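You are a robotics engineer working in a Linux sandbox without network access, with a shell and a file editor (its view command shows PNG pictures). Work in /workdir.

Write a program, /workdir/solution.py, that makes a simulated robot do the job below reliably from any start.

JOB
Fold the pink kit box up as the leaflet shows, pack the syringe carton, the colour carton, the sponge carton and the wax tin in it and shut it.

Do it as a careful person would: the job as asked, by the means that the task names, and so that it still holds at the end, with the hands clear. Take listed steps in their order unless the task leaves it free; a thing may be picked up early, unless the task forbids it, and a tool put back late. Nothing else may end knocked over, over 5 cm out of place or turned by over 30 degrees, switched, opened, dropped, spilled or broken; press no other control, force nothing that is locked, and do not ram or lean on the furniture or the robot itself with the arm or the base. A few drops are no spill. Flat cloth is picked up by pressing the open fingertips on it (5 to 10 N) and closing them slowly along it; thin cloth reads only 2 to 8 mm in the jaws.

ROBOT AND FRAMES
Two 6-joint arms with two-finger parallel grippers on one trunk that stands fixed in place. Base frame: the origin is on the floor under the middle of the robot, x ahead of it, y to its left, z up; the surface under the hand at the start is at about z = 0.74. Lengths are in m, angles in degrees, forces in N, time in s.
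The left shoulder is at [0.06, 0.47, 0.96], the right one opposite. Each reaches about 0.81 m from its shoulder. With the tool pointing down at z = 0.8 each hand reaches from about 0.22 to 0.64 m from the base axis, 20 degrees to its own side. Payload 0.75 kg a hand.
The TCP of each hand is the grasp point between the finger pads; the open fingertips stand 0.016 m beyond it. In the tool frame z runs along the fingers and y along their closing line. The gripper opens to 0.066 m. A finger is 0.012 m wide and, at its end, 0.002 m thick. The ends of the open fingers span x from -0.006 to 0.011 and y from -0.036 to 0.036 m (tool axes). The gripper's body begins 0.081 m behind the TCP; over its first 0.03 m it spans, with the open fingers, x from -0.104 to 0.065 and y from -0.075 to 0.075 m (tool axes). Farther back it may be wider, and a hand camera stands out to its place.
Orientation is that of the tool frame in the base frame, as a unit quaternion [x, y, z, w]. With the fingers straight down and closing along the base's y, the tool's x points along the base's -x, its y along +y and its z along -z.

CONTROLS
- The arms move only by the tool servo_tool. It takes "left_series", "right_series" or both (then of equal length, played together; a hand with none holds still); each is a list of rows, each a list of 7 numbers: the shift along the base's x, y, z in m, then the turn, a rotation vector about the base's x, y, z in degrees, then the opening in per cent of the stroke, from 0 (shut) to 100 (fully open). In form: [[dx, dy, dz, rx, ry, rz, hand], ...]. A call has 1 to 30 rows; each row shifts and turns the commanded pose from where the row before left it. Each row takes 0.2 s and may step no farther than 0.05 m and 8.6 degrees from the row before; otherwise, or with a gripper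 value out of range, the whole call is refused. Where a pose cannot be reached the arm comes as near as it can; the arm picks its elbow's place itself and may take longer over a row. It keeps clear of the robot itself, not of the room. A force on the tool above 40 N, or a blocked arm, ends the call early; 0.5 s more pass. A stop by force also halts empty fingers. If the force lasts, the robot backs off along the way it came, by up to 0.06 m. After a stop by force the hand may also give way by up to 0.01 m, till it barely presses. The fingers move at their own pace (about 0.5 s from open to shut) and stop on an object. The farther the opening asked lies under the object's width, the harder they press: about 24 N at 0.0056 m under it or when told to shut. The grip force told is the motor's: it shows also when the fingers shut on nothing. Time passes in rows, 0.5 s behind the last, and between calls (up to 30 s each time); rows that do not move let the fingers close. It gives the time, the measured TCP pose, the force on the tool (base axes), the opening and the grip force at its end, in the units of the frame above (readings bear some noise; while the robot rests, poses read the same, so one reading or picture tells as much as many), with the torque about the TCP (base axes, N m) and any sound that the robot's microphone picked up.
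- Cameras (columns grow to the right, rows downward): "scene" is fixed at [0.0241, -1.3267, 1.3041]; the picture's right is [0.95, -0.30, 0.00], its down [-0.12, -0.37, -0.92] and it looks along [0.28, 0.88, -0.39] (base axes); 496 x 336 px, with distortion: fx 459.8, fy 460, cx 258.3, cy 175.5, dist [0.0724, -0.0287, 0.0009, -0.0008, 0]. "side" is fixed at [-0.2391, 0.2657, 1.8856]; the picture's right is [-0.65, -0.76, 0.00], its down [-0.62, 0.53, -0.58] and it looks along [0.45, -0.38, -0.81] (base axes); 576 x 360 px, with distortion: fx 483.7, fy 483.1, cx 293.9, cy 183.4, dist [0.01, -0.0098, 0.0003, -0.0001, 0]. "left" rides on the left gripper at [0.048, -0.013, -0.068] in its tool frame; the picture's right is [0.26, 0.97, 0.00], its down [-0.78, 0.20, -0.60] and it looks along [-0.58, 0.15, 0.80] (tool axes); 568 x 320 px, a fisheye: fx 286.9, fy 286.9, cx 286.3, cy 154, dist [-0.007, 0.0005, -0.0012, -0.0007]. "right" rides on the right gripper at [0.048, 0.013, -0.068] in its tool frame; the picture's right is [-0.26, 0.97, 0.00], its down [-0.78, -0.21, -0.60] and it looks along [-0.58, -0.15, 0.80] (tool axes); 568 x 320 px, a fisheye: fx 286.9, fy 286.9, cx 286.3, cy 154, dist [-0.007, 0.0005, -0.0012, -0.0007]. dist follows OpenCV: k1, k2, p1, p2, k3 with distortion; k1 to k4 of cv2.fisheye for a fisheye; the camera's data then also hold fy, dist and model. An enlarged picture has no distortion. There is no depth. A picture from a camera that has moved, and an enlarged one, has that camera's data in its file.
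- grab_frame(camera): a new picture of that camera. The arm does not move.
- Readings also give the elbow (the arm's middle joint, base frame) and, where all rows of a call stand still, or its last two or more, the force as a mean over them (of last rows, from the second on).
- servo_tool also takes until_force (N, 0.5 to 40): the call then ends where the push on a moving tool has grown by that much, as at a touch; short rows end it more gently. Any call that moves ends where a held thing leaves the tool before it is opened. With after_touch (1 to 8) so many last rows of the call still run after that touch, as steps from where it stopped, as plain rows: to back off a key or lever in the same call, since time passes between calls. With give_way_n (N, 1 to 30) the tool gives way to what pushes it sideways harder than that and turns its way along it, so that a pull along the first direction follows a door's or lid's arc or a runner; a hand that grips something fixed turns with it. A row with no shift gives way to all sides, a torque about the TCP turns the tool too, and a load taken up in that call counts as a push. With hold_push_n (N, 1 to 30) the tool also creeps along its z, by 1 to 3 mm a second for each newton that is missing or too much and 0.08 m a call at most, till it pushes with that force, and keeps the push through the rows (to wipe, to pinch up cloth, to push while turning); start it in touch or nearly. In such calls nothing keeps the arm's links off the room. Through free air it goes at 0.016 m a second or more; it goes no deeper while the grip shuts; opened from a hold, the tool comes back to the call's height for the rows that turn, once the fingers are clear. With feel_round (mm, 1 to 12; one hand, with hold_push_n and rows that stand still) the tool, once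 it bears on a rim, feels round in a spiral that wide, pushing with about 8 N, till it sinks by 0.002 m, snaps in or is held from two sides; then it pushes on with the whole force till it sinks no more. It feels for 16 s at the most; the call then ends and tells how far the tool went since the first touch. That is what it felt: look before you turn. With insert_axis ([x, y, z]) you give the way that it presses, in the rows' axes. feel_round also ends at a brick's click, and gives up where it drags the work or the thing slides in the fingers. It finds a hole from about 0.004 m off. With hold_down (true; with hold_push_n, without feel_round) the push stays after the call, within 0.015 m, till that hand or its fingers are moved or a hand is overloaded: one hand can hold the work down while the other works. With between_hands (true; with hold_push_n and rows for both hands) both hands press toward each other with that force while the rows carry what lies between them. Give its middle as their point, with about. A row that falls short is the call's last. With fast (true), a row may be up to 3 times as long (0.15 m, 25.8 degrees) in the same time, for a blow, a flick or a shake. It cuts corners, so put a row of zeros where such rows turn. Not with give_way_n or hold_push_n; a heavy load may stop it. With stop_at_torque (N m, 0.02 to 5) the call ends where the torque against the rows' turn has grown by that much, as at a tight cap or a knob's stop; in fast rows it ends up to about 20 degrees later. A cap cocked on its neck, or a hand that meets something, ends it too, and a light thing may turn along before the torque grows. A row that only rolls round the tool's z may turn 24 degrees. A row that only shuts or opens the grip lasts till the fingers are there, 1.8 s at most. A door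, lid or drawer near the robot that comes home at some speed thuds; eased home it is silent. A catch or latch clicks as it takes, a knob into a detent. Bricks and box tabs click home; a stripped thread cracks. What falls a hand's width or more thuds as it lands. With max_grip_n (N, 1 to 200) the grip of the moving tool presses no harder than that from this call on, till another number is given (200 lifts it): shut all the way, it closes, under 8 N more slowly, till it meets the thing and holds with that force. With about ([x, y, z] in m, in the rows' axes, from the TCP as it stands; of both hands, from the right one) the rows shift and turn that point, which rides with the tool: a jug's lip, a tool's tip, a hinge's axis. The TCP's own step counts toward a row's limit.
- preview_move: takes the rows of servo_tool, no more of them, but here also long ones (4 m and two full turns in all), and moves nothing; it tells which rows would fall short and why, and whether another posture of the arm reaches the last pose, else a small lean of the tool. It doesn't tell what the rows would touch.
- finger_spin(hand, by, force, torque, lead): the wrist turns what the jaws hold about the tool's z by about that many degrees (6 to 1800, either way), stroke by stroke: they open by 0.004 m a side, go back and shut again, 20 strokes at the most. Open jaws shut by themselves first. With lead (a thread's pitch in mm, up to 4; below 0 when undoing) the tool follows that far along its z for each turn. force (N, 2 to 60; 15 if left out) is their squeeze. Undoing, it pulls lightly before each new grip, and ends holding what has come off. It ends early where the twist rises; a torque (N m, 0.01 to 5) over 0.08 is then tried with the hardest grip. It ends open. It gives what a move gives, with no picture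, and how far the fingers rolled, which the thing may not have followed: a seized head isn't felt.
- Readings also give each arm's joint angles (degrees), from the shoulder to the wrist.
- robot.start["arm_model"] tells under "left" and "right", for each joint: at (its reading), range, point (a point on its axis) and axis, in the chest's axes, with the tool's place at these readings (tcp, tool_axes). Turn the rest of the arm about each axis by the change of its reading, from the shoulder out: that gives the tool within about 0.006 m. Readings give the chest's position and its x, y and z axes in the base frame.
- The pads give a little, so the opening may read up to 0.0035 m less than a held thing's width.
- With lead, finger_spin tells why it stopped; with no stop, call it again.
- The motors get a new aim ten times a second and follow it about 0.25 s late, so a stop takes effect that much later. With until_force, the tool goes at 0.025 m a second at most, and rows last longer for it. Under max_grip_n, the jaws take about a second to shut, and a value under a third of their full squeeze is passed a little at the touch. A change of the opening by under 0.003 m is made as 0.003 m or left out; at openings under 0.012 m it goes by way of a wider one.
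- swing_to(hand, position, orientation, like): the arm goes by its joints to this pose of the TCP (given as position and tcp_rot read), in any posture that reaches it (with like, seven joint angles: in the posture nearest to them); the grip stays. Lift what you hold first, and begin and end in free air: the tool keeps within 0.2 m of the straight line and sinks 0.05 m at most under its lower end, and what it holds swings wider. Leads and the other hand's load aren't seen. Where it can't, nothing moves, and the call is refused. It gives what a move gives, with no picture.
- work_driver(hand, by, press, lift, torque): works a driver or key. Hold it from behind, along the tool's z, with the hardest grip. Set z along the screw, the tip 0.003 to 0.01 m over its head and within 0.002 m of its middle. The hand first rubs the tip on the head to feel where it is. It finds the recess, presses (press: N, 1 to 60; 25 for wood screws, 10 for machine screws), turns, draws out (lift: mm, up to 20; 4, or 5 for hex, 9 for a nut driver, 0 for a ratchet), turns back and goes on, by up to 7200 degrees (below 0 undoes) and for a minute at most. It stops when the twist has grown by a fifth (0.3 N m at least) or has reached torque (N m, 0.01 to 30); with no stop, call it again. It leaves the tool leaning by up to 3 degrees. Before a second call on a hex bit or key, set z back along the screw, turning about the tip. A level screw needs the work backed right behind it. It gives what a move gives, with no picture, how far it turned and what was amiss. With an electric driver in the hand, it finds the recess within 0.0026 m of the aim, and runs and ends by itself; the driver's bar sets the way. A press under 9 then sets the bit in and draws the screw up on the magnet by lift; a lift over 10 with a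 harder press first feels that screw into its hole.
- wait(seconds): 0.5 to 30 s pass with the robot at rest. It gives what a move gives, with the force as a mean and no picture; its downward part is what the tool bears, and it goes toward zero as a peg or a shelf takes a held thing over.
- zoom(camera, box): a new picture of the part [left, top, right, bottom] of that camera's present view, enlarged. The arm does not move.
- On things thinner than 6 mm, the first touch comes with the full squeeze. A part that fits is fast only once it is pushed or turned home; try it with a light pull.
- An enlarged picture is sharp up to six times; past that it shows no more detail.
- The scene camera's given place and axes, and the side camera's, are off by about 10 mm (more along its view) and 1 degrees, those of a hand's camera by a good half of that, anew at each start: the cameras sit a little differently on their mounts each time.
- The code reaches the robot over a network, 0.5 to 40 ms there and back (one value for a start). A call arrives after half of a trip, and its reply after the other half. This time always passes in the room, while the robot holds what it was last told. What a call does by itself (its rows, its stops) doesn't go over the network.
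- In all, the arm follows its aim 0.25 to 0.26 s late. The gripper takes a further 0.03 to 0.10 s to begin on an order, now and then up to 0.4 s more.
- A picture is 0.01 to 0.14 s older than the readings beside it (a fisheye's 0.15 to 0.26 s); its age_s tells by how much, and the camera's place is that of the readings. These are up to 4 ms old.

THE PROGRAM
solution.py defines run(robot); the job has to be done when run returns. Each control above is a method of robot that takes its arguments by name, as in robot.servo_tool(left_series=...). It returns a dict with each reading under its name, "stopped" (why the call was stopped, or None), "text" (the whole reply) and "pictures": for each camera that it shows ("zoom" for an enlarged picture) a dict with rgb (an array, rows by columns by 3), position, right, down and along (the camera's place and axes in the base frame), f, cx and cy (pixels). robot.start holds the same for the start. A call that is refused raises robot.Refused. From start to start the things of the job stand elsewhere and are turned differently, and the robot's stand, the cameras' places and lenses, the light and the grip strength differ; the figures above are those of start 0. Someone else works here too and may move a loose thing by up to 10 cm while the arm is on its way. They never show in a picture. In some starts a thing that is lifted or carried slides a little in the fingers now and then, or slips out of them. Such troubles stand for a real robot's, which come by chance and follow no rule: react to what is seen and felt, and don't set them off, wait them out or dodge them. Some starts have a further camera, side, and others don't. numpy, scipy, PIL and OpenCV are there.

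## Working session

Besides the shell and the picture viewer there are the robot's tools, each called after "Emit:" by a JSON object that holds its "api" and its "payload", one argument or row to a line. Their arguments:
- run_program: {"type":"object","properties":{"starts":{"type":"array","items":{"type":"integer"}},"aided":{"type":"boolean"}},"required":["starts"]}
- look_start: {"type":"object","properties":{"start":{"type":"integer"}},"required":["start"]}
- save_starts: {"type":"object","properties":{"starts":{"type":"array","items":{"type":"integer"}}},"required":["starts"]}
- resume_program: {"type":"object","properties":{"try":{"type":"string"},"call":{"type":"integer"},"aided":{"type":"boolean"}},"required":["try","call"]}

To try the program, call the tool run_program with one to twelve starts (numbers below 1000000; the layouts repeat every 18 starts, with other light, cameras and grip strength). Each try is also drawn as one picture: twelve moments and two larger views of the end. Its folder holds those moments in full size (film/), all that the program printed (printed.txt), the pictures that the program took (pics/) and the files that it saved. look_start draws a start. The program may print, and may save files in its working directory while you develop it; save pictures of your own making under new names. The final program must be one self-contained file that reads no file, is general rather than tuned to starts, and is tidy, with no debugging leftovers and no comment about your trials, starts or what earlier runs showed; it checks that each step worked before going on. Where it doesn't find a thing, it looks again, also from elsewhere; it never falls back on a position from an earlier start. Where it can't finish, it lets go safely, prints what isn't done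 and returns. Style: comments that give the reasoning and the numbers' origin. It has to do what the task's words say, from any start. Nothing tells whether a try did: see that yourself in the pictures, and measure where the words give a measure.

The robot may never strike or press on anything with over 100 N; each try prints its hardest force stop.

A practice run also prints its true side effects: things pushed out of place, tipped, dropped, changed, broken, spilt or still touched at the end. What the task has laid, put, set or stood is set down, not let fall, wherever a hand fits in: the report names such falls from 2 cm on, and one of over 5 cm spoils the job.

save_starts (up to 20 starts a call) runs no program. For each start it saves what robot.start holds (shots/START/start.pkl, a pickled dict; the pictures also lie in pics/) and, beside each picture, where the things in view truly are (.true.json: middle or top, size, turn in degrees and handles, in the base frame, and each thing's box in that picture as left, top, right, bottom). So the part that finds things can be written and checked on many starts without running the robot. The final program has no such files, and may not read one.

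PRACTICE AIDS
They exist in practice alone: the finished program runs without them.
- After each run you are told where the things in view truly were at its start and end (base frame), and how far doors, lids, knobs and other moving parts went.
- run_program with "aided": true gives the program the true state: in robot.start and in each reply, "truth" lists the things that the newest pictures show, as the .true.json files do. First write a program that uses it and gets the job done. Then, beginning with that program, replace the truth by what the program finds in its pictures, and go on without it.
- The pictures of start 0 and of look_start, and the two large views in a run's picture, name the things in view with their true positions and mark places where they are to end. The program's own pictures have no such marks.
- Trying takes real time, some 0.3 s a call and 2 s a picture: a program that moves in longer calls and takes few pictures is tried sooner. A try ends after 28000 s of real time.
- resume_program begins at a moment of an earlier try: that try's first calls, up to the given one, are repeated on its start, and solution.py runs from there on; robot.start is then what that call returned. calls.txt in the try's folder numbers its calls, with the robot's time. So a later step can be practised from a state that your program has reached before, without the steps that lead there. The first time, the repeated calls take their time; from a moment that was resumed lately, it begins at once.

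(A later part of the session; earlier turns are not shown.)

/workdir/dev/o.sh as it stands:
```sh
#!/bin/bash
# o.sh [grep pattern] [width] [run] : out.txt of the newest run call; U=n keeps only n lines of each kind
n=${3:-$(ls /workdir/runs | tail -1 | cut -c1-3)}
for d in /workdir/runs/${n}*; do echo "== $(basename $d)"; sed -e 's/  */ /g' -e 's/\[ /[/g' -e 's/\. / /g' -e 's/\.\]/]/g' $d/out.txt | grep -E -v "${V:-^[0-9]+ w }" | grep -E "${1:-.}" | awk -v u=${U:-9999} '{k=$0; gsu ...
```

Emit:
{"api": "run_program", "payload": {
  "starts": [36,37,42,43,44,46,48,49,52,53],
  "aided": true
}}

```text
start 36: the program ran to its end; ended at 2683 s after 991 calls; force stops 0; side effects: none; picture: runs/088_start36/film.png
truly, at the start (base frame, m): pink kit box middle [0.414, -0.265, 0.741], turned 159.0 degrees; syringe carton middle [0.275, 0.139, 0.749], turned 4.0 degrees; pink kit box inside top [0.413, -0.266, 0.743], turned 159.0 degrees; colour carton middle [0.263, -0.035, 0.749], turned 113.0 degrees; sponge carton middle [0.529, -0.023, 0.749], turned -40.0 degrees; wax tin middle [0.409, -0.023, 0.749], turned 118.0 degrees; pink kit box back wall middle [0.378, -0.359, 0.741], turned to -0.0 degrees (shut 90.0, open 0.0); pink kit box right back ear middle [0.271, -0.317, 0.741], turned to 0.0 degrees (shut 90.0, open 0.0); pink kit box right side middle [0.306, -0.224, 0.741], turned to 0.0 degrees (shut 90.0, open 0.0); pink kit box lid middle [0.344, -0.447, 0.741], turned to 0.0 degrees (shut 90.0, open 0.0); pink kit box right lid wing middle [0.245, -0.413, 0.741], turned to 0.0 degrees (shut 90.0, open 0.0); pink kit box right front ear middle [0.343, -0.128, 0.741], turned to -0.0 degrees (shut 90.0, open 0.0); pink kit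 box left back ear middle [0.486, -0.399, 0.741], turned to 0.0 degrees (shut 90.0, open 0.0); pink kit box left side middle [0.521, -0.306, 0.741], turned to 0.0 degrees (shut 90.0, open 0.0); pink kit box front wall middle [0.45, -0.171, 0.741], turned to -0.0 degrees (shut 90.0, open 0.0); pink kit box left lid wing middle [0.441, -0.488, 0.741], turned to 0.0 degrees (shut 90.0, open 0.0)
truly, at the end (base frame, m): pink kit box middle [0.369, 0.033, 0.742], turned -177.0 degrees; syringe carton middle [0.372, -0.017, 0.753], turned 3.0 degrees; pink kit box inside top [0.369, 0.032, 0.743], turned -177.0 degrees; colour carton middle [0.368, 0.056, 0.753], turned -87.0 degrees; sponge carton middle [0.57, 0.178, 0.749], turned -90.0 degrees; wax tin middle [0.39, 0.31, 0.749], turned -16.0 degrees; pink kit box wall top middle [0.365, 0.107, 0.789], turned to 89.6 degrees (shut 90.0, open 0.0); pink kit box right front ear middle [0.303, 0.103, 0.765], turned to 89.6 degrees (shut 90.0, open 0.0); pink kit box front wall middle [0.365, 0.11, 0.765], turned to 89.4 degrees (shut 90.0, open 0.0); pink kit box inner wall middle [0.365, 0.103, 0.765], turned to 89.6 degrees (shut 90.0, open 0.0); pink kit box lid flap middle [0.384, -0.242, 0.758], turned to 59.6 degrees (shut 90.0, open 0.0); pink kit box left front ear middle [0.427, 0.11, 0.765], turned to 89.6 degrees (shut 90.0, open 0.0); pink kit box right lid wing middle [0.293, -0.169, 0.759], turned to 92.4 degrees (shut 90.0, open 0.0); pink kit box right side middle [0.278, 0.029, 0.765], turned to 90.5 degrees (shut 90.0, open 0.0); pink kit box lid middle [0.379, -0.162, 0.741], turned to 0.1 degrees (shut 90.0, open 0.0); pink kit box left side middle [0.46, 0.038, 0.765], turned to 90.5 degrees (shut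 90.0, open 0.0)
truly, parts that move: pink kit box back wall turns from 90 (shut) to 0 (open) degrees: -0 at the start, -0.9 to 0.7 on the way, -0.1 at the end; pink kit box right back ear turns from 90 (shut) to 0 (open) degrees: 0 at the start, -27.3 to 154.1 on the way, 91.7 at the end; pink kit box right side turns from 90 (shut) to 0 (open) degrees: 0 at the start, 0 to 146 on the way, 90.5 at the end; pink kit box lid turns from 90 (shut) to 0 (open) degrees: 0 at the start, -0.1 to 0.1 on the way, 0.1 at the end; pink kit box right lid wing turns from 90 (shut) to 0 (open) degrees: 0 at the start, 0 to 154.2 on the way, 92.4 at the end; pink kit box right front ear turns from 90 (shut) to 0 (open) degrees: -0 at the start, -27.3 to 147.6 on the way, 89.6 at the end; pink kit box left back ear turns from 90 (shut) to 0 (open) degrees: 0 at the start, -27.8 to 153.5 on the way, 91.4 at the end; pink kit box left side turns from 90 (shut) to 0 (open) degrees: 0 at the start, 0 to 147.6 on the way, 90.5 at the end
pack: the left arm was stopped: it fell short
pack: the left arm was stopped: stopped in row 30 (left hand): the arm was blocked; the commanded pose is now the measured one
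pack: the left arm was stopped: stopped in row 30 (left hand): the arm was blocked; the commanded pose is now the measured one
pack: the left arm was stopped: it fell short

start 37: the program ran to its end; ended at 2663 s after 982 calls; force stops 0; side effects: none; picture: runs/088_start37/film.png
truly, at the start (base frame, m): pink kit box middle [0.383, -0.199, 0.741], turned -178.0 degrees; syringe carton middle [0.306, 0.266, 0.749], turned 0.0 degrees; pink kit box inside top [0.383, -0.2, 0.743], turned -178.0 degrees; colour carton middle [0.409, 0.081, 0.749], turned 114.0 degrees; sponge carton middle [0.525, 0.162, 0.749], turned -103.0 degrees; wax tin middle [0.258, 0.032, 0.749], turned -32.0 degrees; pink kit box right front ear middle [0.265, -0.1, 0.741], turned to -0.0 degrees (shut 90.0, open 0.0); pink kit box wall top middle [0.379, -0.072, 0.741], turned to -0.0 degrees (shut 90.0, open 0.0); pink kit box front wall middle [0.38, -0.099, 0.741], turned to -0.0 degrees (shut 90.0, open 0.0); pink kit box inner wall middle [0.378, -0.045, 0.741], turned to 0.0 degrees (shut 90.0, open 0.0); pink kit box right side middle [0.268, -0.202, 0.741], turned to 0.0 degrees (shut 90.0, open 0.0); pink kit box right back ear middle [0.271, -0.302, 0.741], turned to 0.0 degrees (shut 90.0, open 0.0); pink kit box left front ear middle [0.495, -0.093, 0.741], turned to -0.0 degrees (shut 90.0, open 0.0); pink kit box back wall middle [0.386, -0.299, 0.741], turned to -0.0 degrees (shut 90.0, open 0.0); pink kit box left side middle [0.498, -0.195, 0.741], turned to 0.0 degrees (shut 90.0, open 0.0); notebook middle [0.75, 0.25, 0.746], turned -6.0 degrees
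truly, at the end (base frame, m): pink kit box middle [0.36, 0.041, 0.741], turned -176.0 degrees; syringe carton middle [0.368, -0.01, 0.752], turned 4.0 degrees; pink kit box inside top [0.36, 0.039, 0.743], turned -176.0 degrees; colour carton middle [0.36, 0.059, 0.752], turned -86.0 degrees; sponge carton middle [0.412, 0.054, 0.752], turned 94.0 degrees; wax tin middle [0.309, 0.051, 0.752], turned 19.0 degrees; pink kit box wall top middle [0.354, 0.114, 0.789], turned to 89.0 degrees (shut 90.0, open 0.0); pink kit box front wall middle [0.354, 0.117, 0.765], turned to 89.4 degrees (shut 90.0, open 0.0); pink kit box right front ear middle [0.292, 0.109, 0.765], turned to 89.6 degrees (shut 90.0, open 0.0); pink kit box lid flap middle [0.354, 0.106, 0.77], turned to 87.3 degrees (shut 90.0, open 0.0); pink kit box inner wall middle [0.354, 0.11, 0.766], turned to 90.1 degrees (shut 90.0, open 0.0); pink kit box left front ear middle [0.416, 0.119, 0.765], turned to 89.6 degrees (shut 90.0, open 0.0); pink kit box lid middle [0.36, 0.033, 0.789], turned to 92.2 degrees (shut 90.0, open 0.0); pink kit box right lid wing middle [0.275, 0.03, 0.771], turned to 95.5 degrees (shut 90.0, open 0.0); pink kit box right side middle [0.268, 0.033, 0.765], turned to 90.3 degrees (shut 90.0, open 0.0); pink kit box left lid wing middle [0.444, 0.043, 0.771], turned to 96.7 degrees (shut 90.0, open 0.0)
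truly, parts that move: pink kit box right front ear turns from 90 (shut) to 0 (open) degrees: -0 at the start, -27.8 to 158.8 on the way, 89.6 at the end; pink kit box wall top turns from 90 (shut) to 0 (open) degrees: -0 at the start, -0 to 91 on the way, 89 at the end; pink kit box front wall turns from 90 (shut) to 0 (open) degrees: -0 at the start, -0.1 to 91.2 on the way, 89.4 at the end; pink kit box inner wall turns from 90 (shut) to 0 (open) degrees: 0 at the start, 0 to 132.5 on the way, 90.1 at the end; pink kit box right side turns from 90 (shut) to 0 (open) degrees: 0 at the start, 0 to 147.9 on the way, 90.3 at the end; pink kit box right back ear turns from 90 (shut) to 0 (open) degrees: 0 at the start, -27.9 to 154.4 on the way, 89.4 at the end; pink kit box left front ear turns from 90 (shut) to 0 (open) degrees: -0 at the start, -39.2 to 147.6 on the way, 89.6 at the end; pink kit box back wall turns from 90 (shut) to 0 (open) degrees: -0 at the start, -0.9 to 90.6 on the way, 87.3 at the end

start 42: the program ran to its end; ended at 3188 s after 1214 calls; force stops 0; side effects: none; picture: runs/088_start42/film.png
truly, at the start (base frame, m): pink kit box middle [0.42, -0.225, 0.741], turned -150.0 degrees; syringe carton middle [0.459, 0.181, 0.749], turned 141.0 degrees; pink kit box inside top [0.42, -0.226, 0.743], turned -150.0 degrees; colour carton middle [0.569, 0.007, 0.749], turned 97.0 degrees; sponge carton middle [0.289, 0.169, 0.749], turned 165.0 degrees; wax tin middle [0.373, 0.028, 0.749], turned -28.0 degrees; pink kit box front wall middle [0.369, -0.138, 0.741], turned to -0.0 degrees (shut 90.0, open 0.0); pink kit box wall top middle [0.355, -0.115, 0.741], turned to -0.0 degrees (shut 90.0, open 0.0); pink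 kit box inner wall middle [0.342, -0.092, 0.741], turned to 0.0 degrees (shut 90.0, open 0.0); pink kit box right front ear middle [0.269, -0.195, 0.741], turned to -0.0 degrees (shut 90.0, open 0.0); pink kit box right side middle [0.32, -0.283, 0.741], turned to 0.0 degrees (shut 90.0, open 0.0); pink kit box left front ear middle [0.467, -0.078, 0.741], turned to -0.0 degrees (shut 90.0, open 0.0); pink kit box left side middle [0.519, -0.167, 0.741], turned to 0.0 degrees (shut 90.0, open 0.0); pink kit box back wall middle [0.47, -0.312, 0.741], turned to -0.0 degrees (shut 90.0, open 0.0); pink kit box right back ear middle [0.371, -0.369, 0.741], turned to 0.0 degrees (shut 90.0, open 0.0); pink kit box left back ear middle [0.569, -0.253, 0.741], turned to 0.0 degrees (shut 90.0, open 0.0)
truly, at the end (base frame, m): pink kit box middle [0.346, 0.039, 0.741], turned -179.0 degrees; syringe carton middle [0.35, -0.012, 0.752], turned -179.0 degrees; pink kit box inside top [0.346, 0.037, 0.743], turned -179.0 degrees; colour carton middle [0.343, 0.056, 0.752], turned 90.0 degrees; sponge carton middle [0.397, 0.047, 0.752], turned -90.0 degrees; wax tin middle [0.292, 0.05, 0.752], turned -65.0 degrees; pink kit box wall top middle [0.345, 0.113, 0.789], turned to 88.8 degrees (shut 90.0, open 0.0); pink kit box right front ear middle [0.283, 0.112, 0.765], turned to 89.6 degrees (shut 90.0, open 0.0); pink kit box front wall middle [0.345, 0.116, 0.765], turned to 89.4 degrees (shut 90.0, open 0.0); pink kit box inner wall middle [0.345, 0.109, 0.766], turned to 90.3 degrees (shut 90.0, open 0.0); pink kit box lid flap middle [0.345, 0.104, 0.77], turned to 87.2 degrees (shut 90.0, open 0.0); pink kit box left front ear middle [0.408, 0.113, 0.765], turned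 to 89.6 degrees (shut 90.0, open 0.0); pink kit box lid middle [0.346, 0.032, 0.789], turned to 92.3 degrees (shut 90.0, open 0.0); pink kit box right lid wing middle [0.26, 0.034, 0.771], turned to 94.7 degrees (shut 90.0, open 0.0); pink kit box right side middle [0.254, 0.038, 0.765], turned to 89.8 degrees (shut 90.0, open 0.0); pink kit box left lid wing middle [0.431, 0.036, 0.771], turned to 97.5 degrees (shut 90.0, open 0.0)
truly, parts that move: pink kit box front wall turns from 90 (shut) to 0 (open) degrees: -0 at the start, -0.1 to 91.7 on the way, 89.4 at the end; pink kit box wall top turns from 90 (shut) to 0 (open) degrees: -0 at the start, -0.5 to 90.8 on the way, 88.8 at the end; pink kit box inner wall turns from 90 (shut) to 0 (open) degrees: 0 at the start, 0 to 134.8 on the way, 90.3 at the end; pink kit box right front ear turns from 90 (shut) to 0 (open) degrees: -0 at the start, -27.9 to 157.9 on the way, 89.6 at the end; pink kit box right side turns from 90 (shut) to 0 (open) degrees: 0 at the start, 0 to 147.9 on the way, 89.8 at the end; pink kit box left front ear turns from 90 (shut) to 0 (open) degrees: -0 at the start, -23.3 to 148.1 on the way, 89.6 at the end; pink kit box left side turns from 90 (shut) to 0 (open) degrees: 0 at the start, 0 to 146.2 on the way, 89.7 at the end; pink kit box back wall turns from 90 (shut) to 0 (open) degrees: -0 at the start, -0.8 to 90.5 on the way, 87.4 at the end

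start 43: the program ran to its end; ended at 2938 s after 1081 calls; force stops 0; side effects: none; picture: runs/088_start43/film.png
truly, at the start (base frame, m): pink kit box middle [0.453, -0.033, 0.741], turned 180.0 degrees; syringe carton middle [0.672, 0.168, 0.749], turned -37.0 degrees; pink kit box inside top [0.453, -0.035, 0.743], turned 180.0 degrees; colour carton middle [0.555, 0.218, 0.749], turned 170.0 degrees; sponge carton middle [0.391, 0.209, 0.749], turned -117.0 degrees; wax tin middle [0.622, 0.294, 0.749], turned -87.0 degrees; pink kit box right side middle [0.337, -0.032, 0.741], turned to 0.0 degrees (shut 90.0, open 0.0); pink kit box inner wall middle [0.454, 0.12, 0.741], turned to 0.0 degrees (shut 90.0, open 0.0); pink kit box right back ear middle [0.337, -0.132, 0.741], turned to 0.0 degrees (shut 90.0, open 0.0); pink kit box right front ear middle [0.338, 0.07, 0.741], turned to -0.0 degrees (shut 90.0, open 0.0); pink kit box wall top middle [0.453, 0.094, 0.741], turned to -0.0 degrees (shut 90.0, open 0.0); pink kit box front wall middle [0.453, 0.067, 0.741], turned to -0.0 degrees (shut 90.0, open 0.0); pink kit box back wall middle [0.452, -0.133, 0.741], turned to -0.0 degrees (shut 90.0, open 0.0); pink kit box right lid wing middle [0.346, -0.231, 0.741], turned to 0.0 degrees (shut 90.0, open 0.0); pink kit box left front ear middle [0.568, 0.069, 0.741], turned to -0.0 degrees (shut 90.0, open 0.0); pink kit box lid middle [0.451, -0.228, 0.741], turned to 0.0 degrees (shut 90.0, open 0.0)
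truly, at the end (base frame, m): pink kit box middle [0.384, 0.056, 0.741], turned -180.0 degrees; syringe carton middle [0.39, 0.007, 0.752], turned 1.0 degrees; pink kit box inside top [0.384, 0.054, 0.743], turned -180.0 degrees; colour carton middle [0.389, 0.083, 0.752], turned -89.0 degrees; sponge carton middle [0.437, 0.065, 0.752], turned -90.0 degrees; wax tin middle [0.332, 0.066, 0.752], turned 152.0 degrees; pink kit box wall top middle [0.384, 0.129, 0.789], turned to 88.3 degrees (shut 90.0, open 0.0); pink kit box right front ear middle [0.322, 0.129, 0.765], turned to 89.6 degrees (shut 90.0, open 0.0); pink kit box front wall middle [0.384, 0.133, 0.765], turned to 89.4 degrees (shut 90.0, open 0.0); pink kit box lid flap middle [0.384, 0.121, 0.77], turned to 87.2 degrees (shut 90.0, open 0.0); pink kit box inner wall middle [0.384, 0.125, 0.766], turned to 90.8 degrees (shut 90.0, open 0.0); pink kit box left front ear middle [0.446, 0.129, 0.765], turned to 89.6 degrees (shut 90.0, open 0.0); pink kit box right lid wing middle [0.299, 0.051, 0.771], turned to 95.3 degrees (shut 90.0, open 0.0); pink kit box right side middle [0.293, 0.055, 0.765], turned to 90.7 degrees (shut 90.0, open 0.0); pink kit box lid middle [0.384, 0.049, 0.789], turned to 92.4 degrees (shut 90.0, open 0.0); pink kit box left lid wing middle [0.469, 0.052, 0.771], turned to 97.0 degrees (shut 90.0, open 0.0)
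truly, parts that move: pink kit box right side turns from 90 (shut) to 0 (open) degrees: 0 at the start, 0 to 147.9 on the way, 90.7 at the end; pink kit box inner wall turns from 90 (shut) to 0 (open) degrees: 0 at the start, 0 to 139.5 on the way, 90.8 at the end; pink kit box right back ear turns from 90 (shut) to 0 (open) degrees: 0 at the start, -28 to 152.8 on the way, 89.4 at the end; pink kit box right front ear turns from 90 (shut) to 0 (open) degrees: -0 at the start, -27.8 to 156.3 on the way, 89.6 at the end; pink kit box wall top turns from 90 (shut) to 0 (open) degrees: -0 at the start, -0.1 to 90.3 on the way, 88.3 at the end; pink kit box front wall turns from 90 (shut) to 0 (open) degrees: -0 at the start, -0.1 to 90.7 on the way, 89.4 at the end; pink kit box back wall turns from 90 (shut) to 0 (open) degrees: -0 at the start, -0.9 to 90.5 on the way, 87.3 at the end; pink kit box right lid wing turns from 90 (shut) to 0 (open) degrees: 0 at the start, 0 to 159.3 on the way, 95.3 at the end

start 44: the program ran to its end; ended at 3044 s after 1114 calls; force stops 0; side effects: none; picture: runs/088_start44/film.png
truly, at the start (base frame, m): pink kit box middle [0.312, -0.079, 0.741], turned -167.0 degrees; syringe carton middle [0.494, 0.092, 0.749], turned 169.0 degrees; pink kit box inside top [0.313, -0.081, 0.743], turned -167.0 degrees; colour carton middle [0.486, 0.23, 0.749], turned 84.0 degrees; sponge carton middle [0.389, 0.241, 0.749], turned 122.0 degrees; wax tin middle [0.3, 0.296, 0.749], turned -89.0 degrees; pink kit box right side middle [0.2, -0.106, 0.741], turned to 0.0 degrees (shut 90.0, open 0.0); pink kit box front wall middle [0.289, 0.018, 0.741], turned to -0.0 degrees (shut 90.0, open 0.0); pink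 kit box back wall middle [0.336, -0.177, 0.741], turned to -0.0 degrees (shut 90.0, open 0.0); pink kit box wall top middle [0.283, 0.044, 0.741], turned to -0.0 degrees (shut 90.0, open 0.0); pink kit box right front ear middle [0.177, -0.006, 0.741], turned to -0.0 degrees (shut 90.0, open 0.0); pink kit box right back ear middle [0.224, -0.203, 0.741], turned to 0.0 degrees (shut 90.0, open 0.0); pink kit box left side middle [0.425, -0.053, 0.741], turned to 0.0 degrees (shut 90.0, open 0.0); pink kit box inner wall middle [0.277, 0.07, 0.741], turned to 0.0 degrees (shut 90.0, open 0.0); pink kit box left front ear middle [0.401, 0.047, 0.741], turned to -0.0 degrees (shut 90.0, open 0.0); pink kit box left back ear middle [0.447, -0.15, 0.741], turned to 0.0 degrees (shut 90.0, open 0.0)
truly, at the end (base frame, m): pink kit box middle [0.368, 0.045, 0.741], turned -176.0 degrees; syringe carton middle [0.373, -0.001, 0.752], turned 3.0 degrees; pink kit box inside top [0.369, 0.043, 0.743], turned -176.0 degrees; colour carton middle [0.364, 0.069, 0.752], turned -87.0 degrees; sponge carton middle [0.417, 0.059, 0.752], turned 92.0 degrees; wax tin middle [0.317, 0.051, 0.752], turned -55.0 degrees; pink kit box wall top middle [0.364, 0.118, 0.789], turned to 87.7 degrees (shut 90.0, open 0.0); pink kit box front wall middle [0.364, 0.122, 0.765], turned to 89.4 degrees (shut 90.0, open 0.0); pink kit box inner wall middle [0.364, 0.115, 0.766], turned to 91.4 degrees (shut 90.0, open 0.0); pink kit box lid flap middle [0.364, 0.11, 0.77], turned to 87.1 degrees (shut 90.0, open 0.0); pink kit box left front ear middle [0.426, 0.122, 0.765], turned to 89.6 degrees (shut 90.0, open 0.0); pink kit box lid middle [0.369, 0.038, 0.789], turned to 92.4 degrees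 (shut 90.0, open 0.0); pink kit box right lid wing middle [0.283, 0.036, 0.771], turned to 95.2 degrees (shut 90.0, open 0.0); pink kit box right side middle [0.277, 0.039, 0.765], turned to 90.5 degrees (shut 90.0, open 0.0); pink kit box left lid wing middle [0.455, 0.046, 0.771], turned to 91.5 degrees (shut 90.0, open 0.0); pink kit box left side middle [0.46, 0.051, 0.765], turned to 90.5 degrees (shut 90.0, open 0.0)
truly, parts that move: pink kit box right side turns from 90 (shut) to 0 (open) degrees: 0 at the start, 0 to 146.7 on the way, 90.5 at the end; pink kit box front wall turns from 90 (shut) to 0 (open) degrees: -0 at the start, -0.1 to 90.8 on the way, 89.4 at the end; pink kit box back wall turns from 90 (shut) to 0 (open) degrees: -0 at the start, -0.4 to 90.6 on the way, 87.3 at the end; pink kit box wall top turns from 90 (shut) to 0 (open) degrees: -0 at the start, -0 to 89.7 on the way, 87.7 at the end; pink kit box right front ear turns from 90 (shut) to 0 (open) degrees: -0 at the start, -24.8 to 151.6 on the way, 89.6 at the end; pink kit box right back ear turns from 90 (shut) to 0 (open) degrees: 0 at the start, -25.3 to 154.9 on the way, 89.4 at the end; pink kit box left side turns from 90 (shut) to 0 (open) degrees: 0 at the start, 0 to 146.1 on the way, 90.5 at the end; pink kit box inner wall turns from 90 (shut) to 0 (open) degrees: 0 at the start, 0 to 139.4 on the way, 91.4 at the end

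start 46: the program ran to its end; ended at 3578 s after 1277 calls; force stops 0; side effects: none; picture: runs/088_start46/film.png
truly, at the start (base frame, m): pink kit box middle [0.48, -0.154, 0.741], turned -169.0 degrees; syringe carton middle [0.641, 0.11, 0.749], turned -83.0 degrees; pink kit box inside top [0.481, -0.156, 0.743], turned -169.0 degrees; colour carton middle [0.576, 0.259, 0.749], turned -137.0 degrees; sponge carton middle [0.545, 0.142, 0.749], turned -162.0 degrees; wax tin middle [0.449, 0.133, 0.749], turned 1.0 degrees; pink kit box right front ear middle [0.348, -0.075, 0.741], turned to -0.0 degrees (shut 90.0, open 0.0); pink kit box right side middle [0.367, -0.176, 0.741], turned to 0.0 degrees (shut 90.0, open 0.0); pink kit box front wall middle [0.461, -0.056, 0.741], turned to -0.0 degrees (shut 90.0, open 0.0); pink kit box wall top middle [0.456, -0.03, 0.741], turned to -0.0 degrees (shut 90.0, open 0.0); pink kit box inner wall middle [0.451, -0.004, 0.741], turned to 0.0 degrees (shut 90.0, open 0.0); pink kit box right back ear middle [0.386, -0.274, 0.741], turned to 0.0 degrees (shut 90.0, open 0.0); pink kit box back wall middle [0.499, -0.253, 0.741], turned to -0.0 degrees (shut 90.0, open 0.0); pink kit box left front ear middle [0.574, -0.032, 0.741], turned to -0.0 degrees (shut 90.0, open 0.0); pink kit box left side middle [0.593, -0.133, 0.741], turned to 0.0 degrees (shut 90.0, open 0.0); pink kit box right lid wing middle [0.415, -0.369, 0.741], turned to 0.0 degrees (shut 90.0, open 0.0)
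truly, at the end (base frame, m): pink kit box middle [0.437, 0.084, 0.741], turned -178.0 degrees; syringe carton middle [0.439, 0.037, 0.752], turned 2.0 degrees; pink kit box inside top [0.437, 0.082, 0.743], turned -178.0 degrees; colour carton middle [0.436, 0.105, 0.752], turned 92.0 degrees; sponge carton middle [0.488, 0.094, 0.752], turned -89.0 degrees; wax tin middle [0.385, 0.095, 0.752], turned 93.0 degrees; pink kit box right front ear middle [0.372, 0.155, 0.765], turned to 89.6 degrees (shut 90.0, open 0.0); pink kit box wall top middle [0.434, 0.157, 0.789], turned to 87.4 degrees (shut 90.0, open 0.0); pink kit box front wall middle [0.434, 0.161, 0.765], turned to 89.4 degrees (shut 90.0, open 0.0); pink kit box inner wall middle [0.434, 0.153, 0.766], turned to 91.7 degrees (shut 90.0, open 0.0); pink kit box lid flap middle [0.435, 0.149, 0.769], turned to 86.8 degrees (shut 90.0, open 0.0); pink kit box right side middle [0.346, 0.08, 0.765], turned to 89.5 degrees (shut 90.0, open 0.0); pink kit box right lid wing middle [0.351, 0.076, 0.77], turned to 92.6 degrees (shut 90.0, open 0.0); pink kit box left front ear middle [0.497, 0.16, 0.765], turned to 89.6 degrees (shut 90.0, open 0.0); pink kit box lid middle [0.438, 0.077, 0.788], turned to 92.8 degrees (shut 90.0, open 0.0); pink kit box left lid wing middle [0.523, 0.083, 0.771], turned to 96.0 degrees (shut 90.0, open 0.0)
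truly, parts that move: pink kit box right front ear turns from 90 (shut) to 0 (open) degrees: -0 at the start, -27.8 to 150.2 on the way, 89.6 at the end; pink kit box right side turns from 90 (shut) to 0 (open) degrees: 0 at the start, 0 to 147.7 on the way, 89.5 at the end; pink kit box front wall turns from 90 (shut) to 0 (open) degrees: -0 at the start, -0.1 to 91.3 on the way, 89.4 at the end; pink kit box wall top turns from 90 (shut) to 0 (open) degrees: -0 at the start, -0 to 89.5 on the way, 87.4 at the end; pink kit box inner wall turns from 90 (shut) to 0 (open) degrees: 0 at the start, 0 to 133.8 on the way, 91.7 at the end; pink kit box right back ear turns from 90 (shut) to 0 (open) degrees: 0 at the start, -27.8 to 159 on the way, 89.4 at the end; pink kit box back wall turns from 90 (shut) to 0 (open) degrees: -0 at the start, -0.9 to 90.6 on the way, 87.3 at the end; pink kit box left front ear turns from 90 (shut) to 0 (open) degrees: -0 at the start, -10.5 to 148.5 on the way, 89.6 at the end

start 48: the program ran to its end; ended at 3104 s after 1168 calls; force stops 1, the hardest at 42 N; side effects: none; picture: runs/088_start48/film.png
truly, at the start (base frame, m): pink kit box middle [0.264, -0.184, 0.741], turned -170.0 degrees; syringe carton middle [0.368, 0.061, 0.749], turned 7.0 degrees; pink kit box inside top [0.264, -0.185, 0.743], turned -170.0 degrees; colour carton middle [0.359, 0.231, 0.749], turned 80.0 degrees; sponge carton middle [0.495, 0.06, 0.749], turned 150.0 degrees; wax tin middle [0.243, 0.14, 0.749], turned -43.0 degrees; pink kit box left side middle [0.377, -0.164, 0.741], turned to 0.0 degrees (shut 90.0, open 0.0); pink kit box left back ear middle [0.394, -0.263, 0.741], turned to 0.0 degrees (shut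 90.0, open 0.0); pink kit box back wall middle [0.28, -0.282, 0.741], turned to -0.0 degrees (shut 90.0, open 0.0); pink kit box left lid wing middle [0.4, -0.361, 0.741], turned to 0.0 degrees (shut 90.0, open 0.0); pink kit box left front ear middle [0.36, -0.063, 0.741], turned to -0.0 degrees (shut 90.0, open 0.0); pink kit box lid middle [0.296, -0.376, 0.741], turned to 0.0 degrees (shut 90.0, open 0.0); pink kit box front wall middle [0.247, -0.085, 0.741], turned to -0.0 degrees (shut 90.0, open 0.0); box leaflet middle [0.606, -0.316, 0.873], turned -90.0 degrees; pink kit box wall top middle [0.242, -0.058, 0.741], turned to -0.0 degrees (shut 90.0, open 0.0); pink kit box right side middle [0.15, -0.203, 0.741], turned to 0.0 degrees (shut 90.0, open 0.0)
truly, at the end (base frame, m): pink kit box middle [0.375, 0.062, 0.741], turned -180.0 degrees; syringe carton middle [0.373, 0.007, 0.752], turned 1.0 degrees; pink kit box inside top [0.375, 0.06, 0.743], turned -180.0 degrees; colour carton middle [0.373, 0.078, 0.752], turned -90.0 degrees; sponge carton middle [0.422, 0.072, 0.752], turned 89.0 degrees; wax tin middle [0.319, 0.073, 0.752], turned 109.0 degrees; pink kit box wall top middle [0.374, 0.135, 0.788], turned to 92.7 degrees (shut 90.0, open 0.0); pink kit box right front ear middle [0.312, 0.135, 0.765], turned to 89.6 degrees (shut 90.0, open 0.0); pink kit box front wall middle [0.374, 0.139, 0.765], turned to 89.4 degrees (shut 90.0, open 0.0); pink kit box lid flap middle [0.374, 0.127, 0.775], turned to 88.4 degrees (shut 90.0, open 0.0); pink kit box inner wall middle [0.374, 0.131, 0.765], turned to 86.4 degrees (shut 90.0, open 0.0); pink kit box left front ear middle [0.437, 0.136, 0.765], turned to 89.6 degrees (shut 90.0, open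 0.0); pink kit box right lid wing middle [0.289, 0.057, 0.773], turned to 92.9 degrees (shut 90.0, open 0.0); box leaflet middle [0.62, -0.322, 0.873], turned -93.0 degrees; pink kit box right side middle [0.283, 0.061, 0.765], turned to 89.7 degrees (shut 90.0, open 0.0); pink kit box lid middle [0.375, 0.054, 0.791], turned to 90.7 degrees (shut 90.0, open 0.0)
truly, parts that move: pink kit box left side turns from 90 (shut) to 0 (open) degrees: 0 at the start, 0 to 142.2 on the way, 89.6 at the end; pink kit box left back ear turns from 90 (shut) to 0 (open) degrees: 0 at the start, -15.5 to 153.4 on the way, 89.4 at the end; pink kit box back wall turns from 90 (shut) to 0 (open) degrees: -0 at the start, -1.2 to 90.6 on the way, 87.1 at the end; pink kit box left lid wing turns from 90 (shut) to 0 (open) degrees: 0 at the start, 0 to 159.5 on the way, 94.9 at the end; pink kit box left front ear turns from 90 (shut) to 0 (open) degrees: -0 at the start, -15.4 to 148 on the way, 89.6 at the end; pink kit box lid turns from 90 (shut) to 0 (open) degrees: 0 at the start, -0.7 to 90.7 on the way, 90.7 at the end; pink kit box front wall turns from 90 (shut) to 0 (open) degrees: -0 at the start, -0.1 to 92.1 on the way, 89.4 at the end; pink kit box wall top turns from 90 (shut) to 0 (open) degrees: -0 at the start, -0.3 to 95.1 on the way, 92.7 at the end

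start 49: the program ran to its end; ended at 2929 s after 1079 calls; force stops 0; side effects: none; picture: runs/088_start49/film.png
truly, at the start (base frame, m): pink kit box middle [0.32, -0.265, 0.741], turned 175.0 degrees; syringe carton middle [0.494, -0.053, 0.749], turned -146.0 degrees; pink kit box inside top [0.32, -0.267, 0.743], turned 175.0 degrees; colour carton middle [0.322, -0.03, 0.749], turned -94.0 degrees; sponge carton middle [0.246, 0.02, 0.749], turned -150.0 degrees; wax tin middle [0.384, 0.056, 0.749], turned 152.0 degrees; pink kit box back wall middle [0.312, -0.365, 0.741], turned to -0.0 degrees (shut 90.0, open 0.0); pink kit box left back ear middle [0.427, -0.374, 0.741], turned to 0.0 degrees (shut 90.0, open 0.0); pink kit box left side middle [0.435, -0.275, 0.741], turned to 0.0 degrees (shut 90.0, open 0.0); pink kit box inner wall middle [0.333, -0.112, 0.741], turned to 0.0 degrees (shut 90.0, open 0.0); pink kit box lid middle [0.304, -0.46, 0.741], turned to 0.0 degrees (shut 90.0, open 0.0); pink kit box right back ear middle [0.198, -0.355, 0.741], turned to 0.0 degrees (shut 90.0, open 0.0); pink kit box right side middle [0.206, -0.256, 0.741], turned to 0.0 degrees (shut 90.0, open 0.0); pink kit box front wall middle [0.329, -0.165, 0.741], turned to -0.0 degrees (shut 90.0, open 0.0); pink kit box wall top middle [0.331, -0.138, 0.741], turned to -0.0 degrees (shut 90.0, open 0.0); pink kit box left lid wing middle [0.409, -0.471, 0.741], turned to 0.0 degrees (shut 90.0, open 0.0)
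truly, at the end (base frame, m): pink kit box middle [0.362, 0.049, 0.741], turned -172.0 degrees; syringe carton middle [0.37, -0.003, 0.752], turned -173.0 degrees; pink kit box inside top [0.362, 0.048, 0.743], turned -172.0 degrees; colour carton middle [0.358, 0.065, 0.752], turned 98.0 degrees; sponge carton middle [0.41, 0.064, 0.752], turned 98.0 degrees; wax tin middle [0.308, 0.05, 0.752], turned 42.0 degrees; pink kit box wall top middle [0.351, 0.122, 0.789], turned to 89.5 degrees (shut 90.0, open 0.0); pink kit box front wall middle [0.351, 0.125, 0.765], turned to 89.4 degrees (shut 90.0, open 0.0); pink kit box right front ear middle [0.29, 0.113, 0.765], turned to 89.6 degrees (shut 90.0, open 0.0); pink kit box lid flap middle [0.353, 0.114, 0.77], turned to 87.1 degrees (shut 90.0, open 0.0); pink kit box inner wall middle [0.352, 0.118, 0.765], turned to 89.6 degrees (shut 90.0, open 0.0); pink kit box left front ear middle [0.413, 0.131, 0.765], turned to 89.6 degrees (shut 90.0, open 0.0); pink kit box lid middle [0.363, 0.042, 0.789], turned to 92.4 degrees (shut 90.0, open 0.0); pink kit box right lid wing middle [0.278, 0.033, 0.771], turned to 95.4 degrees (shut 90.0, open 0.0); pink kit box right side middle [0.271, 0.037, 0.765], turned to 90.1 degrees (shut 90.0, open 0.0); pink kit box left lid wing middle [0.448, 0.057, 0.771], turned to 91.3 degrees (shut 90.0, open 0.0)
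truly, parts that move: pink kit box back wall turns from 90 (shut) to 0 (open) degrees: -0 at the start, -1 to 90.6 on the way, 87.3 at the end; pink kit box left back ear turns from 90 (shut) to 0 (open) degrees: 0 at the start, -27.8 to 154 on the way, 89.4 at the end; pink kit box left side turns from 90 (shut) to 0 (open) degrees: 0 at the start, 0 to 148 on the way, 90.2 at the end; pink kit box inner wall turns from 90 (shut) to 0 (open) degrees: 0 at the start, 0 to 136.9 on the way, 89.6 at the end; pink kit box lid turns from 90 (shut) to 0 (open) degrees: 0 at the start, -0.6 to 92.4 on the way, 92.4 at the end; pink kit box right back ear turns from 90 (shut) to 0 (open) degrees: 0 at the start, -26.5 to 153.9 on the way, 89.4 at the end; pink kit box right side turns from 90 (shut) to 0 (open) degrees: 0 at the start, 0 to 147.1 on the way, 90.1 at the end; pink kit box front wall turns from 90 (shut) to 0 (open) degrees: -0 at the start, -0.1 to 92 on the way, 89.4 at the end

start 52: the program ran to its end; ended at 3088 s after 1141 calls; force stops 0; side effects: none; picture: runs/088_start52/film.png
truly, at the start (base frame, m): pink kit box middle [0.519, -0.245, 0.741], turned -173.0 degrees; syringe carton middle [0.361, 0.03, 0.749], turned -85.0 degrees; pink kit box inside top [0.519, -0.246, 0.743], turned -173.0 degrees; colour carton middle [0.587, 0.065, 0.749], turned -157.0 degrees; sponge carton middle [0.269, -0.155, 0.749], turned 130.0 degrees; wax tin middle [0.245, 0.058, 0.749], turned -98.0 degrees; pink kit box right side middle [0.404, -0.258, 0.741], turned to 0.0 degrees (shut 90.0, open 0.0); pink kit box right front ear middle [0.393, -0.156, 0.741], turned to -0.0 degrees (shut 90.0, open 0.0); pink kit box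 right back ear middle [0.416, -0.357, 0.741], turned to 0.0 degrees (shut 90.0, open 0.0); pink kit box front wall middle [0.507, -0.145, 0.741], turned to -0.0 degrees (shut 90.0, open 0.0); pink kit box inner wall middle [0.501, -0.092, 0.741], turned to 0.0 degrees (shut 90.0, open 0.0); pink kit box wall top middle [0.504, -0.118, 0.741], turned to -0.0 degrees (shut 90.0, open 0.0); pink kit box back wall middle [0.53, -0.344, 0.741], turned to -0.0 degrees (shut 90.0, open 0.0); pink kit box right lid wing middle [0.437, -0.454, 0.741], turned to 0.0 degrees (shut 90.0, open 0.0); pink kit box left side middle [0.633, -0.232, 0.741], turned to 0.0 degrees (shut 90.0, open 0.0); pink kit box left front ear middle [0.621, -0.13, 0.741], turned to -0.0 degrees (shut 90.0, open 0.0)
truly, at the end (base frame, m): pink kit box middle [0.364, 0.053, 0.741], turned -175.0 degrees; syringe carton middle [0.369, 0.001, 0.752], turned -174.0 degrees; pink kit box inside top [0.364, 0.051, 0.743], turned -175.0 degrees; colour carton middle [0.361, 0.069, 0.752], turned -84.0 degrees; sponge carton middle [0.41, 0.067, 0.752], turned 95.0 degrees; wax tin middle [0.313, 0.06, 0.752], turned 30.0 degrees; pink kit box wall top middle [0.357, 0.126, 0.789], turned to 87.8 degrees (shut 90.0, open 0.0); pink kit box front wall middle [0.357, 0.129, 0.765], turned to 89.4 degrees (shut 90.0, open 0.0); pink kit box right front ear middle [0.296, 0.12, 0.765], turned to 89.6 degrees (shut 90.0, open 0.0); pink kit box inner wall middle [0.358, 0.122, 0.766], turned to 91.3 degrees (shut 90.0, open 0.0); pink kit box lid flap middle [0.358, 0.118, 0.769], turned to 86.8 degrees (shut 90.0, open 0.0); pink kit box left front ear middle [0.419, 0.131, 0.765], turned to 89.6 degrees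 (shut 90.0, open 0.0); pink kit box lid middle [0.365, 0.045, 0.788], turned to 92.8 degrees (shut 90.0, open 0.0); pink kit box right lid wing middle [0.279, 0.041, 0.77], turned to 95.2 degrees (shut 90.0, open 0.0); pink kit box right side middle [0.273, 0.044, 0.765], turned to 90.5 degrees (shut 90.0, open 0.0); pink kit box left lid wing middle [0.449, 0.056, 0.77], turned to 96.1 degrees (shut 90.0, open 0.0)
truly, parts that move: pink kit box right side turns from 90 (shut) to 0 (open) degrees: 0 at the start, 0 to 146.4 on the way, 90.5 at the end; pink kit box right front ear turns from 90 (shut) to 0 (open) degrees: -0 at the start, -27.9 to 159.8 on the way, 89.6 at the end; pink kit box right back ear turns from 90 (shut) to 0 (open) degrees: 0 at the start, -27.9 to 152.5 on the way, 89.4 at the end; pink kit box front wall turns from 90 (shut) to 0 (open) degrees: -0 at the start, -0.1 to 90.7 on the way, 89.4 at the end; pink kit box inner wall turns from 90 (shut) to 0 (open) degrees: 0 at the start, 0 to 137.5 on the way, 91.3 at the end; pink kit box wall top turns from 90 (shut) to 0 (open) degrees: -0 at the start, -0 to 90.1 on the way, 87.8 at the end; pink kit box back wall turns from 90 (shut) to 0 (open) degrees: -0 at the start, -0.9 to 90.6 on the way, 87.3 at the end; pink kit box right lid wing turns from 90 (shut) to 0 (open) degrees: 0 at the start, 0 to 159.4 on the way, 95.2 at the end

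start 53: the program ran to its end; ended at 3175 s after 1179 calls; force stops 0; side effects: none; picture: runs/088_start53/film.png
truly, at the start (base frame, m): pink kit box middle [0.359, -0.292, 0.741], turned 159.0 degrees; syringe carton middle [0.407, -0.06, 0.749], turned -14.0 degrees; pink kit box inside top [0.359, -0.294, 0.743], turned 159.0 degrees; colour carton middle [0.477, 0.068, 0.749], turned -64.0 degrees; sponge carton middle [0.277, -0.072, 0.749], turned 48.0 degrees; wax tin middle [0.347, 0.085, 0.749], turned -64.0 degrees; pink kit box back wall middle [0.323, -0.386, 0.741], turned to -0.0 degrees (shut 90.0, open 0.0); pink kit box left back ear middle [0.431, -0.426, 0.741], turned to 0.0 degrees (shut 90.0, open 0.0); pink kit box left side middle [0.467, -0.333, 0.741], turned to 0.0 degrees (shut 90.0, open 0.0); pink kit box lid middle [0.29, -0.475, 0.741], turned to -0.0 degrees (shut 90.0, open 0.0); pink kit box left lid wing middle [0.387, -0.515, 0.741], turned to 0.0 degrees (shut 90.0, open 0.0); pink kit box right back ear middle [0.216, -0.345, 0.741], turned to 0.0 degrees (shut 90.0, open 0.0); pink kit box front wall middle [0.395, -0.199, 0.741], turned to -0.0 degrees (shut 90.0, open 0.0); pink kit box right side middle [0.251, -0.251, 0.741], turned to 0.0 degrees (shut 90.0, open 0.0); pink kit box left front ear middle [0.503, -0.238, 0.741], turned to -0.0 degrees (shut 90.0, open 0.0); pink kit box right lid wing middle [0.191, -0.44, 0.741], turned to 0.0 degrees (shut 90.0, open 0.0)
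truly, at the end (base frame, m): pink kit box middle [0.363, 0.052, 0.741], turned -170.0 degrees; syringe carton middle [0.372, 0.002, 0.752], turned 10.0 degrees; pink kit box inside top [0.363, 0.051, 0.743], turned -170.0 degrees; colour carton middle [0.361, 0.068, 0.752], turned 100.0 degrees; sponge carton middle [0.413, 0.07, 0.752], turned 98.0 degrees; wax tin middle [0.308, 0.056, 0.752], turned -145.0 degrees; pink kit box wall top middle [0.35, 0.125, 0.789], turned to 88.1 degrees (shut 90.0, open 0.0); pink kit box front wall middle [0.35, 0.128, 0.765], turned to 89.4 degrees (shut 90.0, open 0.0); pink kit box lid flap middle [0.352, 0.117, 0.771], turned to 87.3 degrees (shut 90.0, open 0.0); pink kit box inner wall middle [0.351, 0.121, 0.766], turned to 91.0 degrees (shut 90.0, open 0.0); pink kit box right front ear middle [0.289, 0.114, 0.765], turned to 89.6 degrees (shut 90.0, open 0.0); pink kit box left front ear middle [0.411, 0.135, 0.765], turned to 89.6 degrees (shut 90.0, open 0.0); pink kit box lid middle [0.364, 0.045, 0.789], turned to 92.2 degrees (shut 90.0, open 0.0); pink kit box right lid wing middle [0.279, 0.034, 0.771], turned to 94.3 degrees (shut 90.0, open 0.0); pink kit box right side middle [0.273, 0.037, 0.765], turned to 90.5 degrees (shut 90.0, open 0.0); pink kit box left lid wing middle [0.448, 0.063, 0.771], turned to 94.9 degrees (shut 90.0, open 0.0)
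truly, parts that move: pink kit box back wall turns from 90 (shut) to 0 (open) degrees: -0 at the start, -0.7 to 90.5 on the way, 87.3 at the end; pink kit box left back ear turns from 90 (shut) to 0 (open) degrees: 0 at the start, -27.8 to 155.6 on the way, 89.4 at the end; pink kit box left side turns from 90 (shut) to 0 (open) degrees: 0 at the start, 0 to 147.9 on the way, 90.6 at the end; pink kit box lid turns from 90 (shut) to 0 (open) degrees: -0 at the start, -0.8 to 92.2 on the way, 92.2 at the end; pink kit box left lid wing turns from 90 (shut) to 0 (open) degrees: 0 at the start, 0 to 159.5 on the way, 94.9 at the end; pink kit box right back ear turns from 90 (shut) to 0 (open) degrees: 0 at the start, -25.1 to 154.8 on the way, 89.4 at the end; pink kit box front wall turns from 90 (shut) to 0 (open) degrees: -0 at the start, -0.1 to 91.7 on the way, 89.4 at the end; pink kit box right side turns from 90 (shut) to 0 (open) degrees: 0 at the start, 0 to 146.6 on the way, 90.5 at the end
```

```bash
cd /workdir/dev; U=2 ./o.sh 'TROUBLE|EXC|FINAL|LOST|False|rake|passed' 200
```

```text
== 088_start36
955 TROUBLE Trouble('the left arm was stopped: it fell short') reach<travel<fly<pick<pack<attempt
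966 TROUBLE Trouble('the left arm was stopped: stopped in row 30 (left hand): the arm was blocked; the commanded pose is now the measured one') reach<travel<fly<pick<pack<attempt
978 TROUBLE Trouble('the left arm was stopped: stopped in row 30 (left hand): the arm was blocked; the commanded pose is now the measured one') reach<travel<fly<pick<pack<attempt
990 TROUBLE Trouble('the left arm was stopped: it fell short') reach<travel<fly<pick<pack<attempt
991 EXC Traceback (most recent call last):
== 088_start37
982 FINAL fw=89 wt=89 iw=90 bw=87 lid=92 flap=87 fs=90 ffe=90 fbe=93 fw=97 ns=90 nfe=90 nbe=89 nw=96
== 088_start42
1025 pick col l False at [630 325 0] err [9.5 -3.2 0.2] lean 10 w 57.5 G 0.0
1214 FINAL fw=89 wt=89 iw=90 bw=87 lid=92 flap=87 fs=90 ffe=90 fbe=92 fw=98 ns=90 nfe=90 nbe=89 nw=95
== 088_start43
79 pick spo l False at [393 207 63] err [2.2 -2 -0.2] lean 0 w 56.2 G 0.1
1081 FINAL fw=89 wt=88 iw=91 bw=87 lid=92 flap=87 fs=91 ffe=90 fbe=93 fw=97 ns=91 nfe=90 nbe=89 nw=95
== 088_start44
1114 FINAL fw=89 wt=88 iw=91 bw=87 lid=92 flap=87 fs=90 ffe=90 fbe=92 fw=92 ns=90 nfe=90 nbe=89 nw=95
== 088_start46
1090 pick syr l False at [461 311 119] err [-2.4 -1.7 -0 ] lean 0 w 46.2 G 0.0
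1277 FINAL fw=89 wt=87 iw=92 bw=87 lid=93 flap=87 fs=89 ffe=90 fbe=91 fw=97 ns=90 nfe=90 nbe=89 nw=93
== 088_start48
75 pick wax l False at [246 133 61] err [2.6 -6.7 0 ] lean 0 w 64.0 G 0.0
123 haul LOST
685 ! servo_tool stopped in row 3 (right hand): the force on the tool passed its limit at 42 N (the readings are from after the heard:click, click
1168 FINAL fw=89 wt=93 iw=86 bw=87 lid=91 flap=88 fs=90 ffe=90 fbe=91 fw=96 ns=90 nfe=90 nbe=89 nw=93
== 088_start49
1079 FINAL fw=89 wt=90 iw=90 bw=87 lid=92 flap=87 fs=90 ffe=90 fbe=92 fw=92 ns=90 nfe=90 nbe=89 nw=95
== 088_start52
1017 haul LOST
1141 FINAL fw=89 wt=88 iw=91 bw=87 lid=93 flap=87 fs=91 ffe=90 fbe=91 fw=97 ns=90 nfe=90 nbe=89 nw=95
== 088_start53
1179 FINAL fw=89 wt=88 iw=91 bw=87 lid=92 flap=87 fs=91 ffe=90 fbe=92 fw=96 ns=90 nfe=90 nbe=89 nw=94
```

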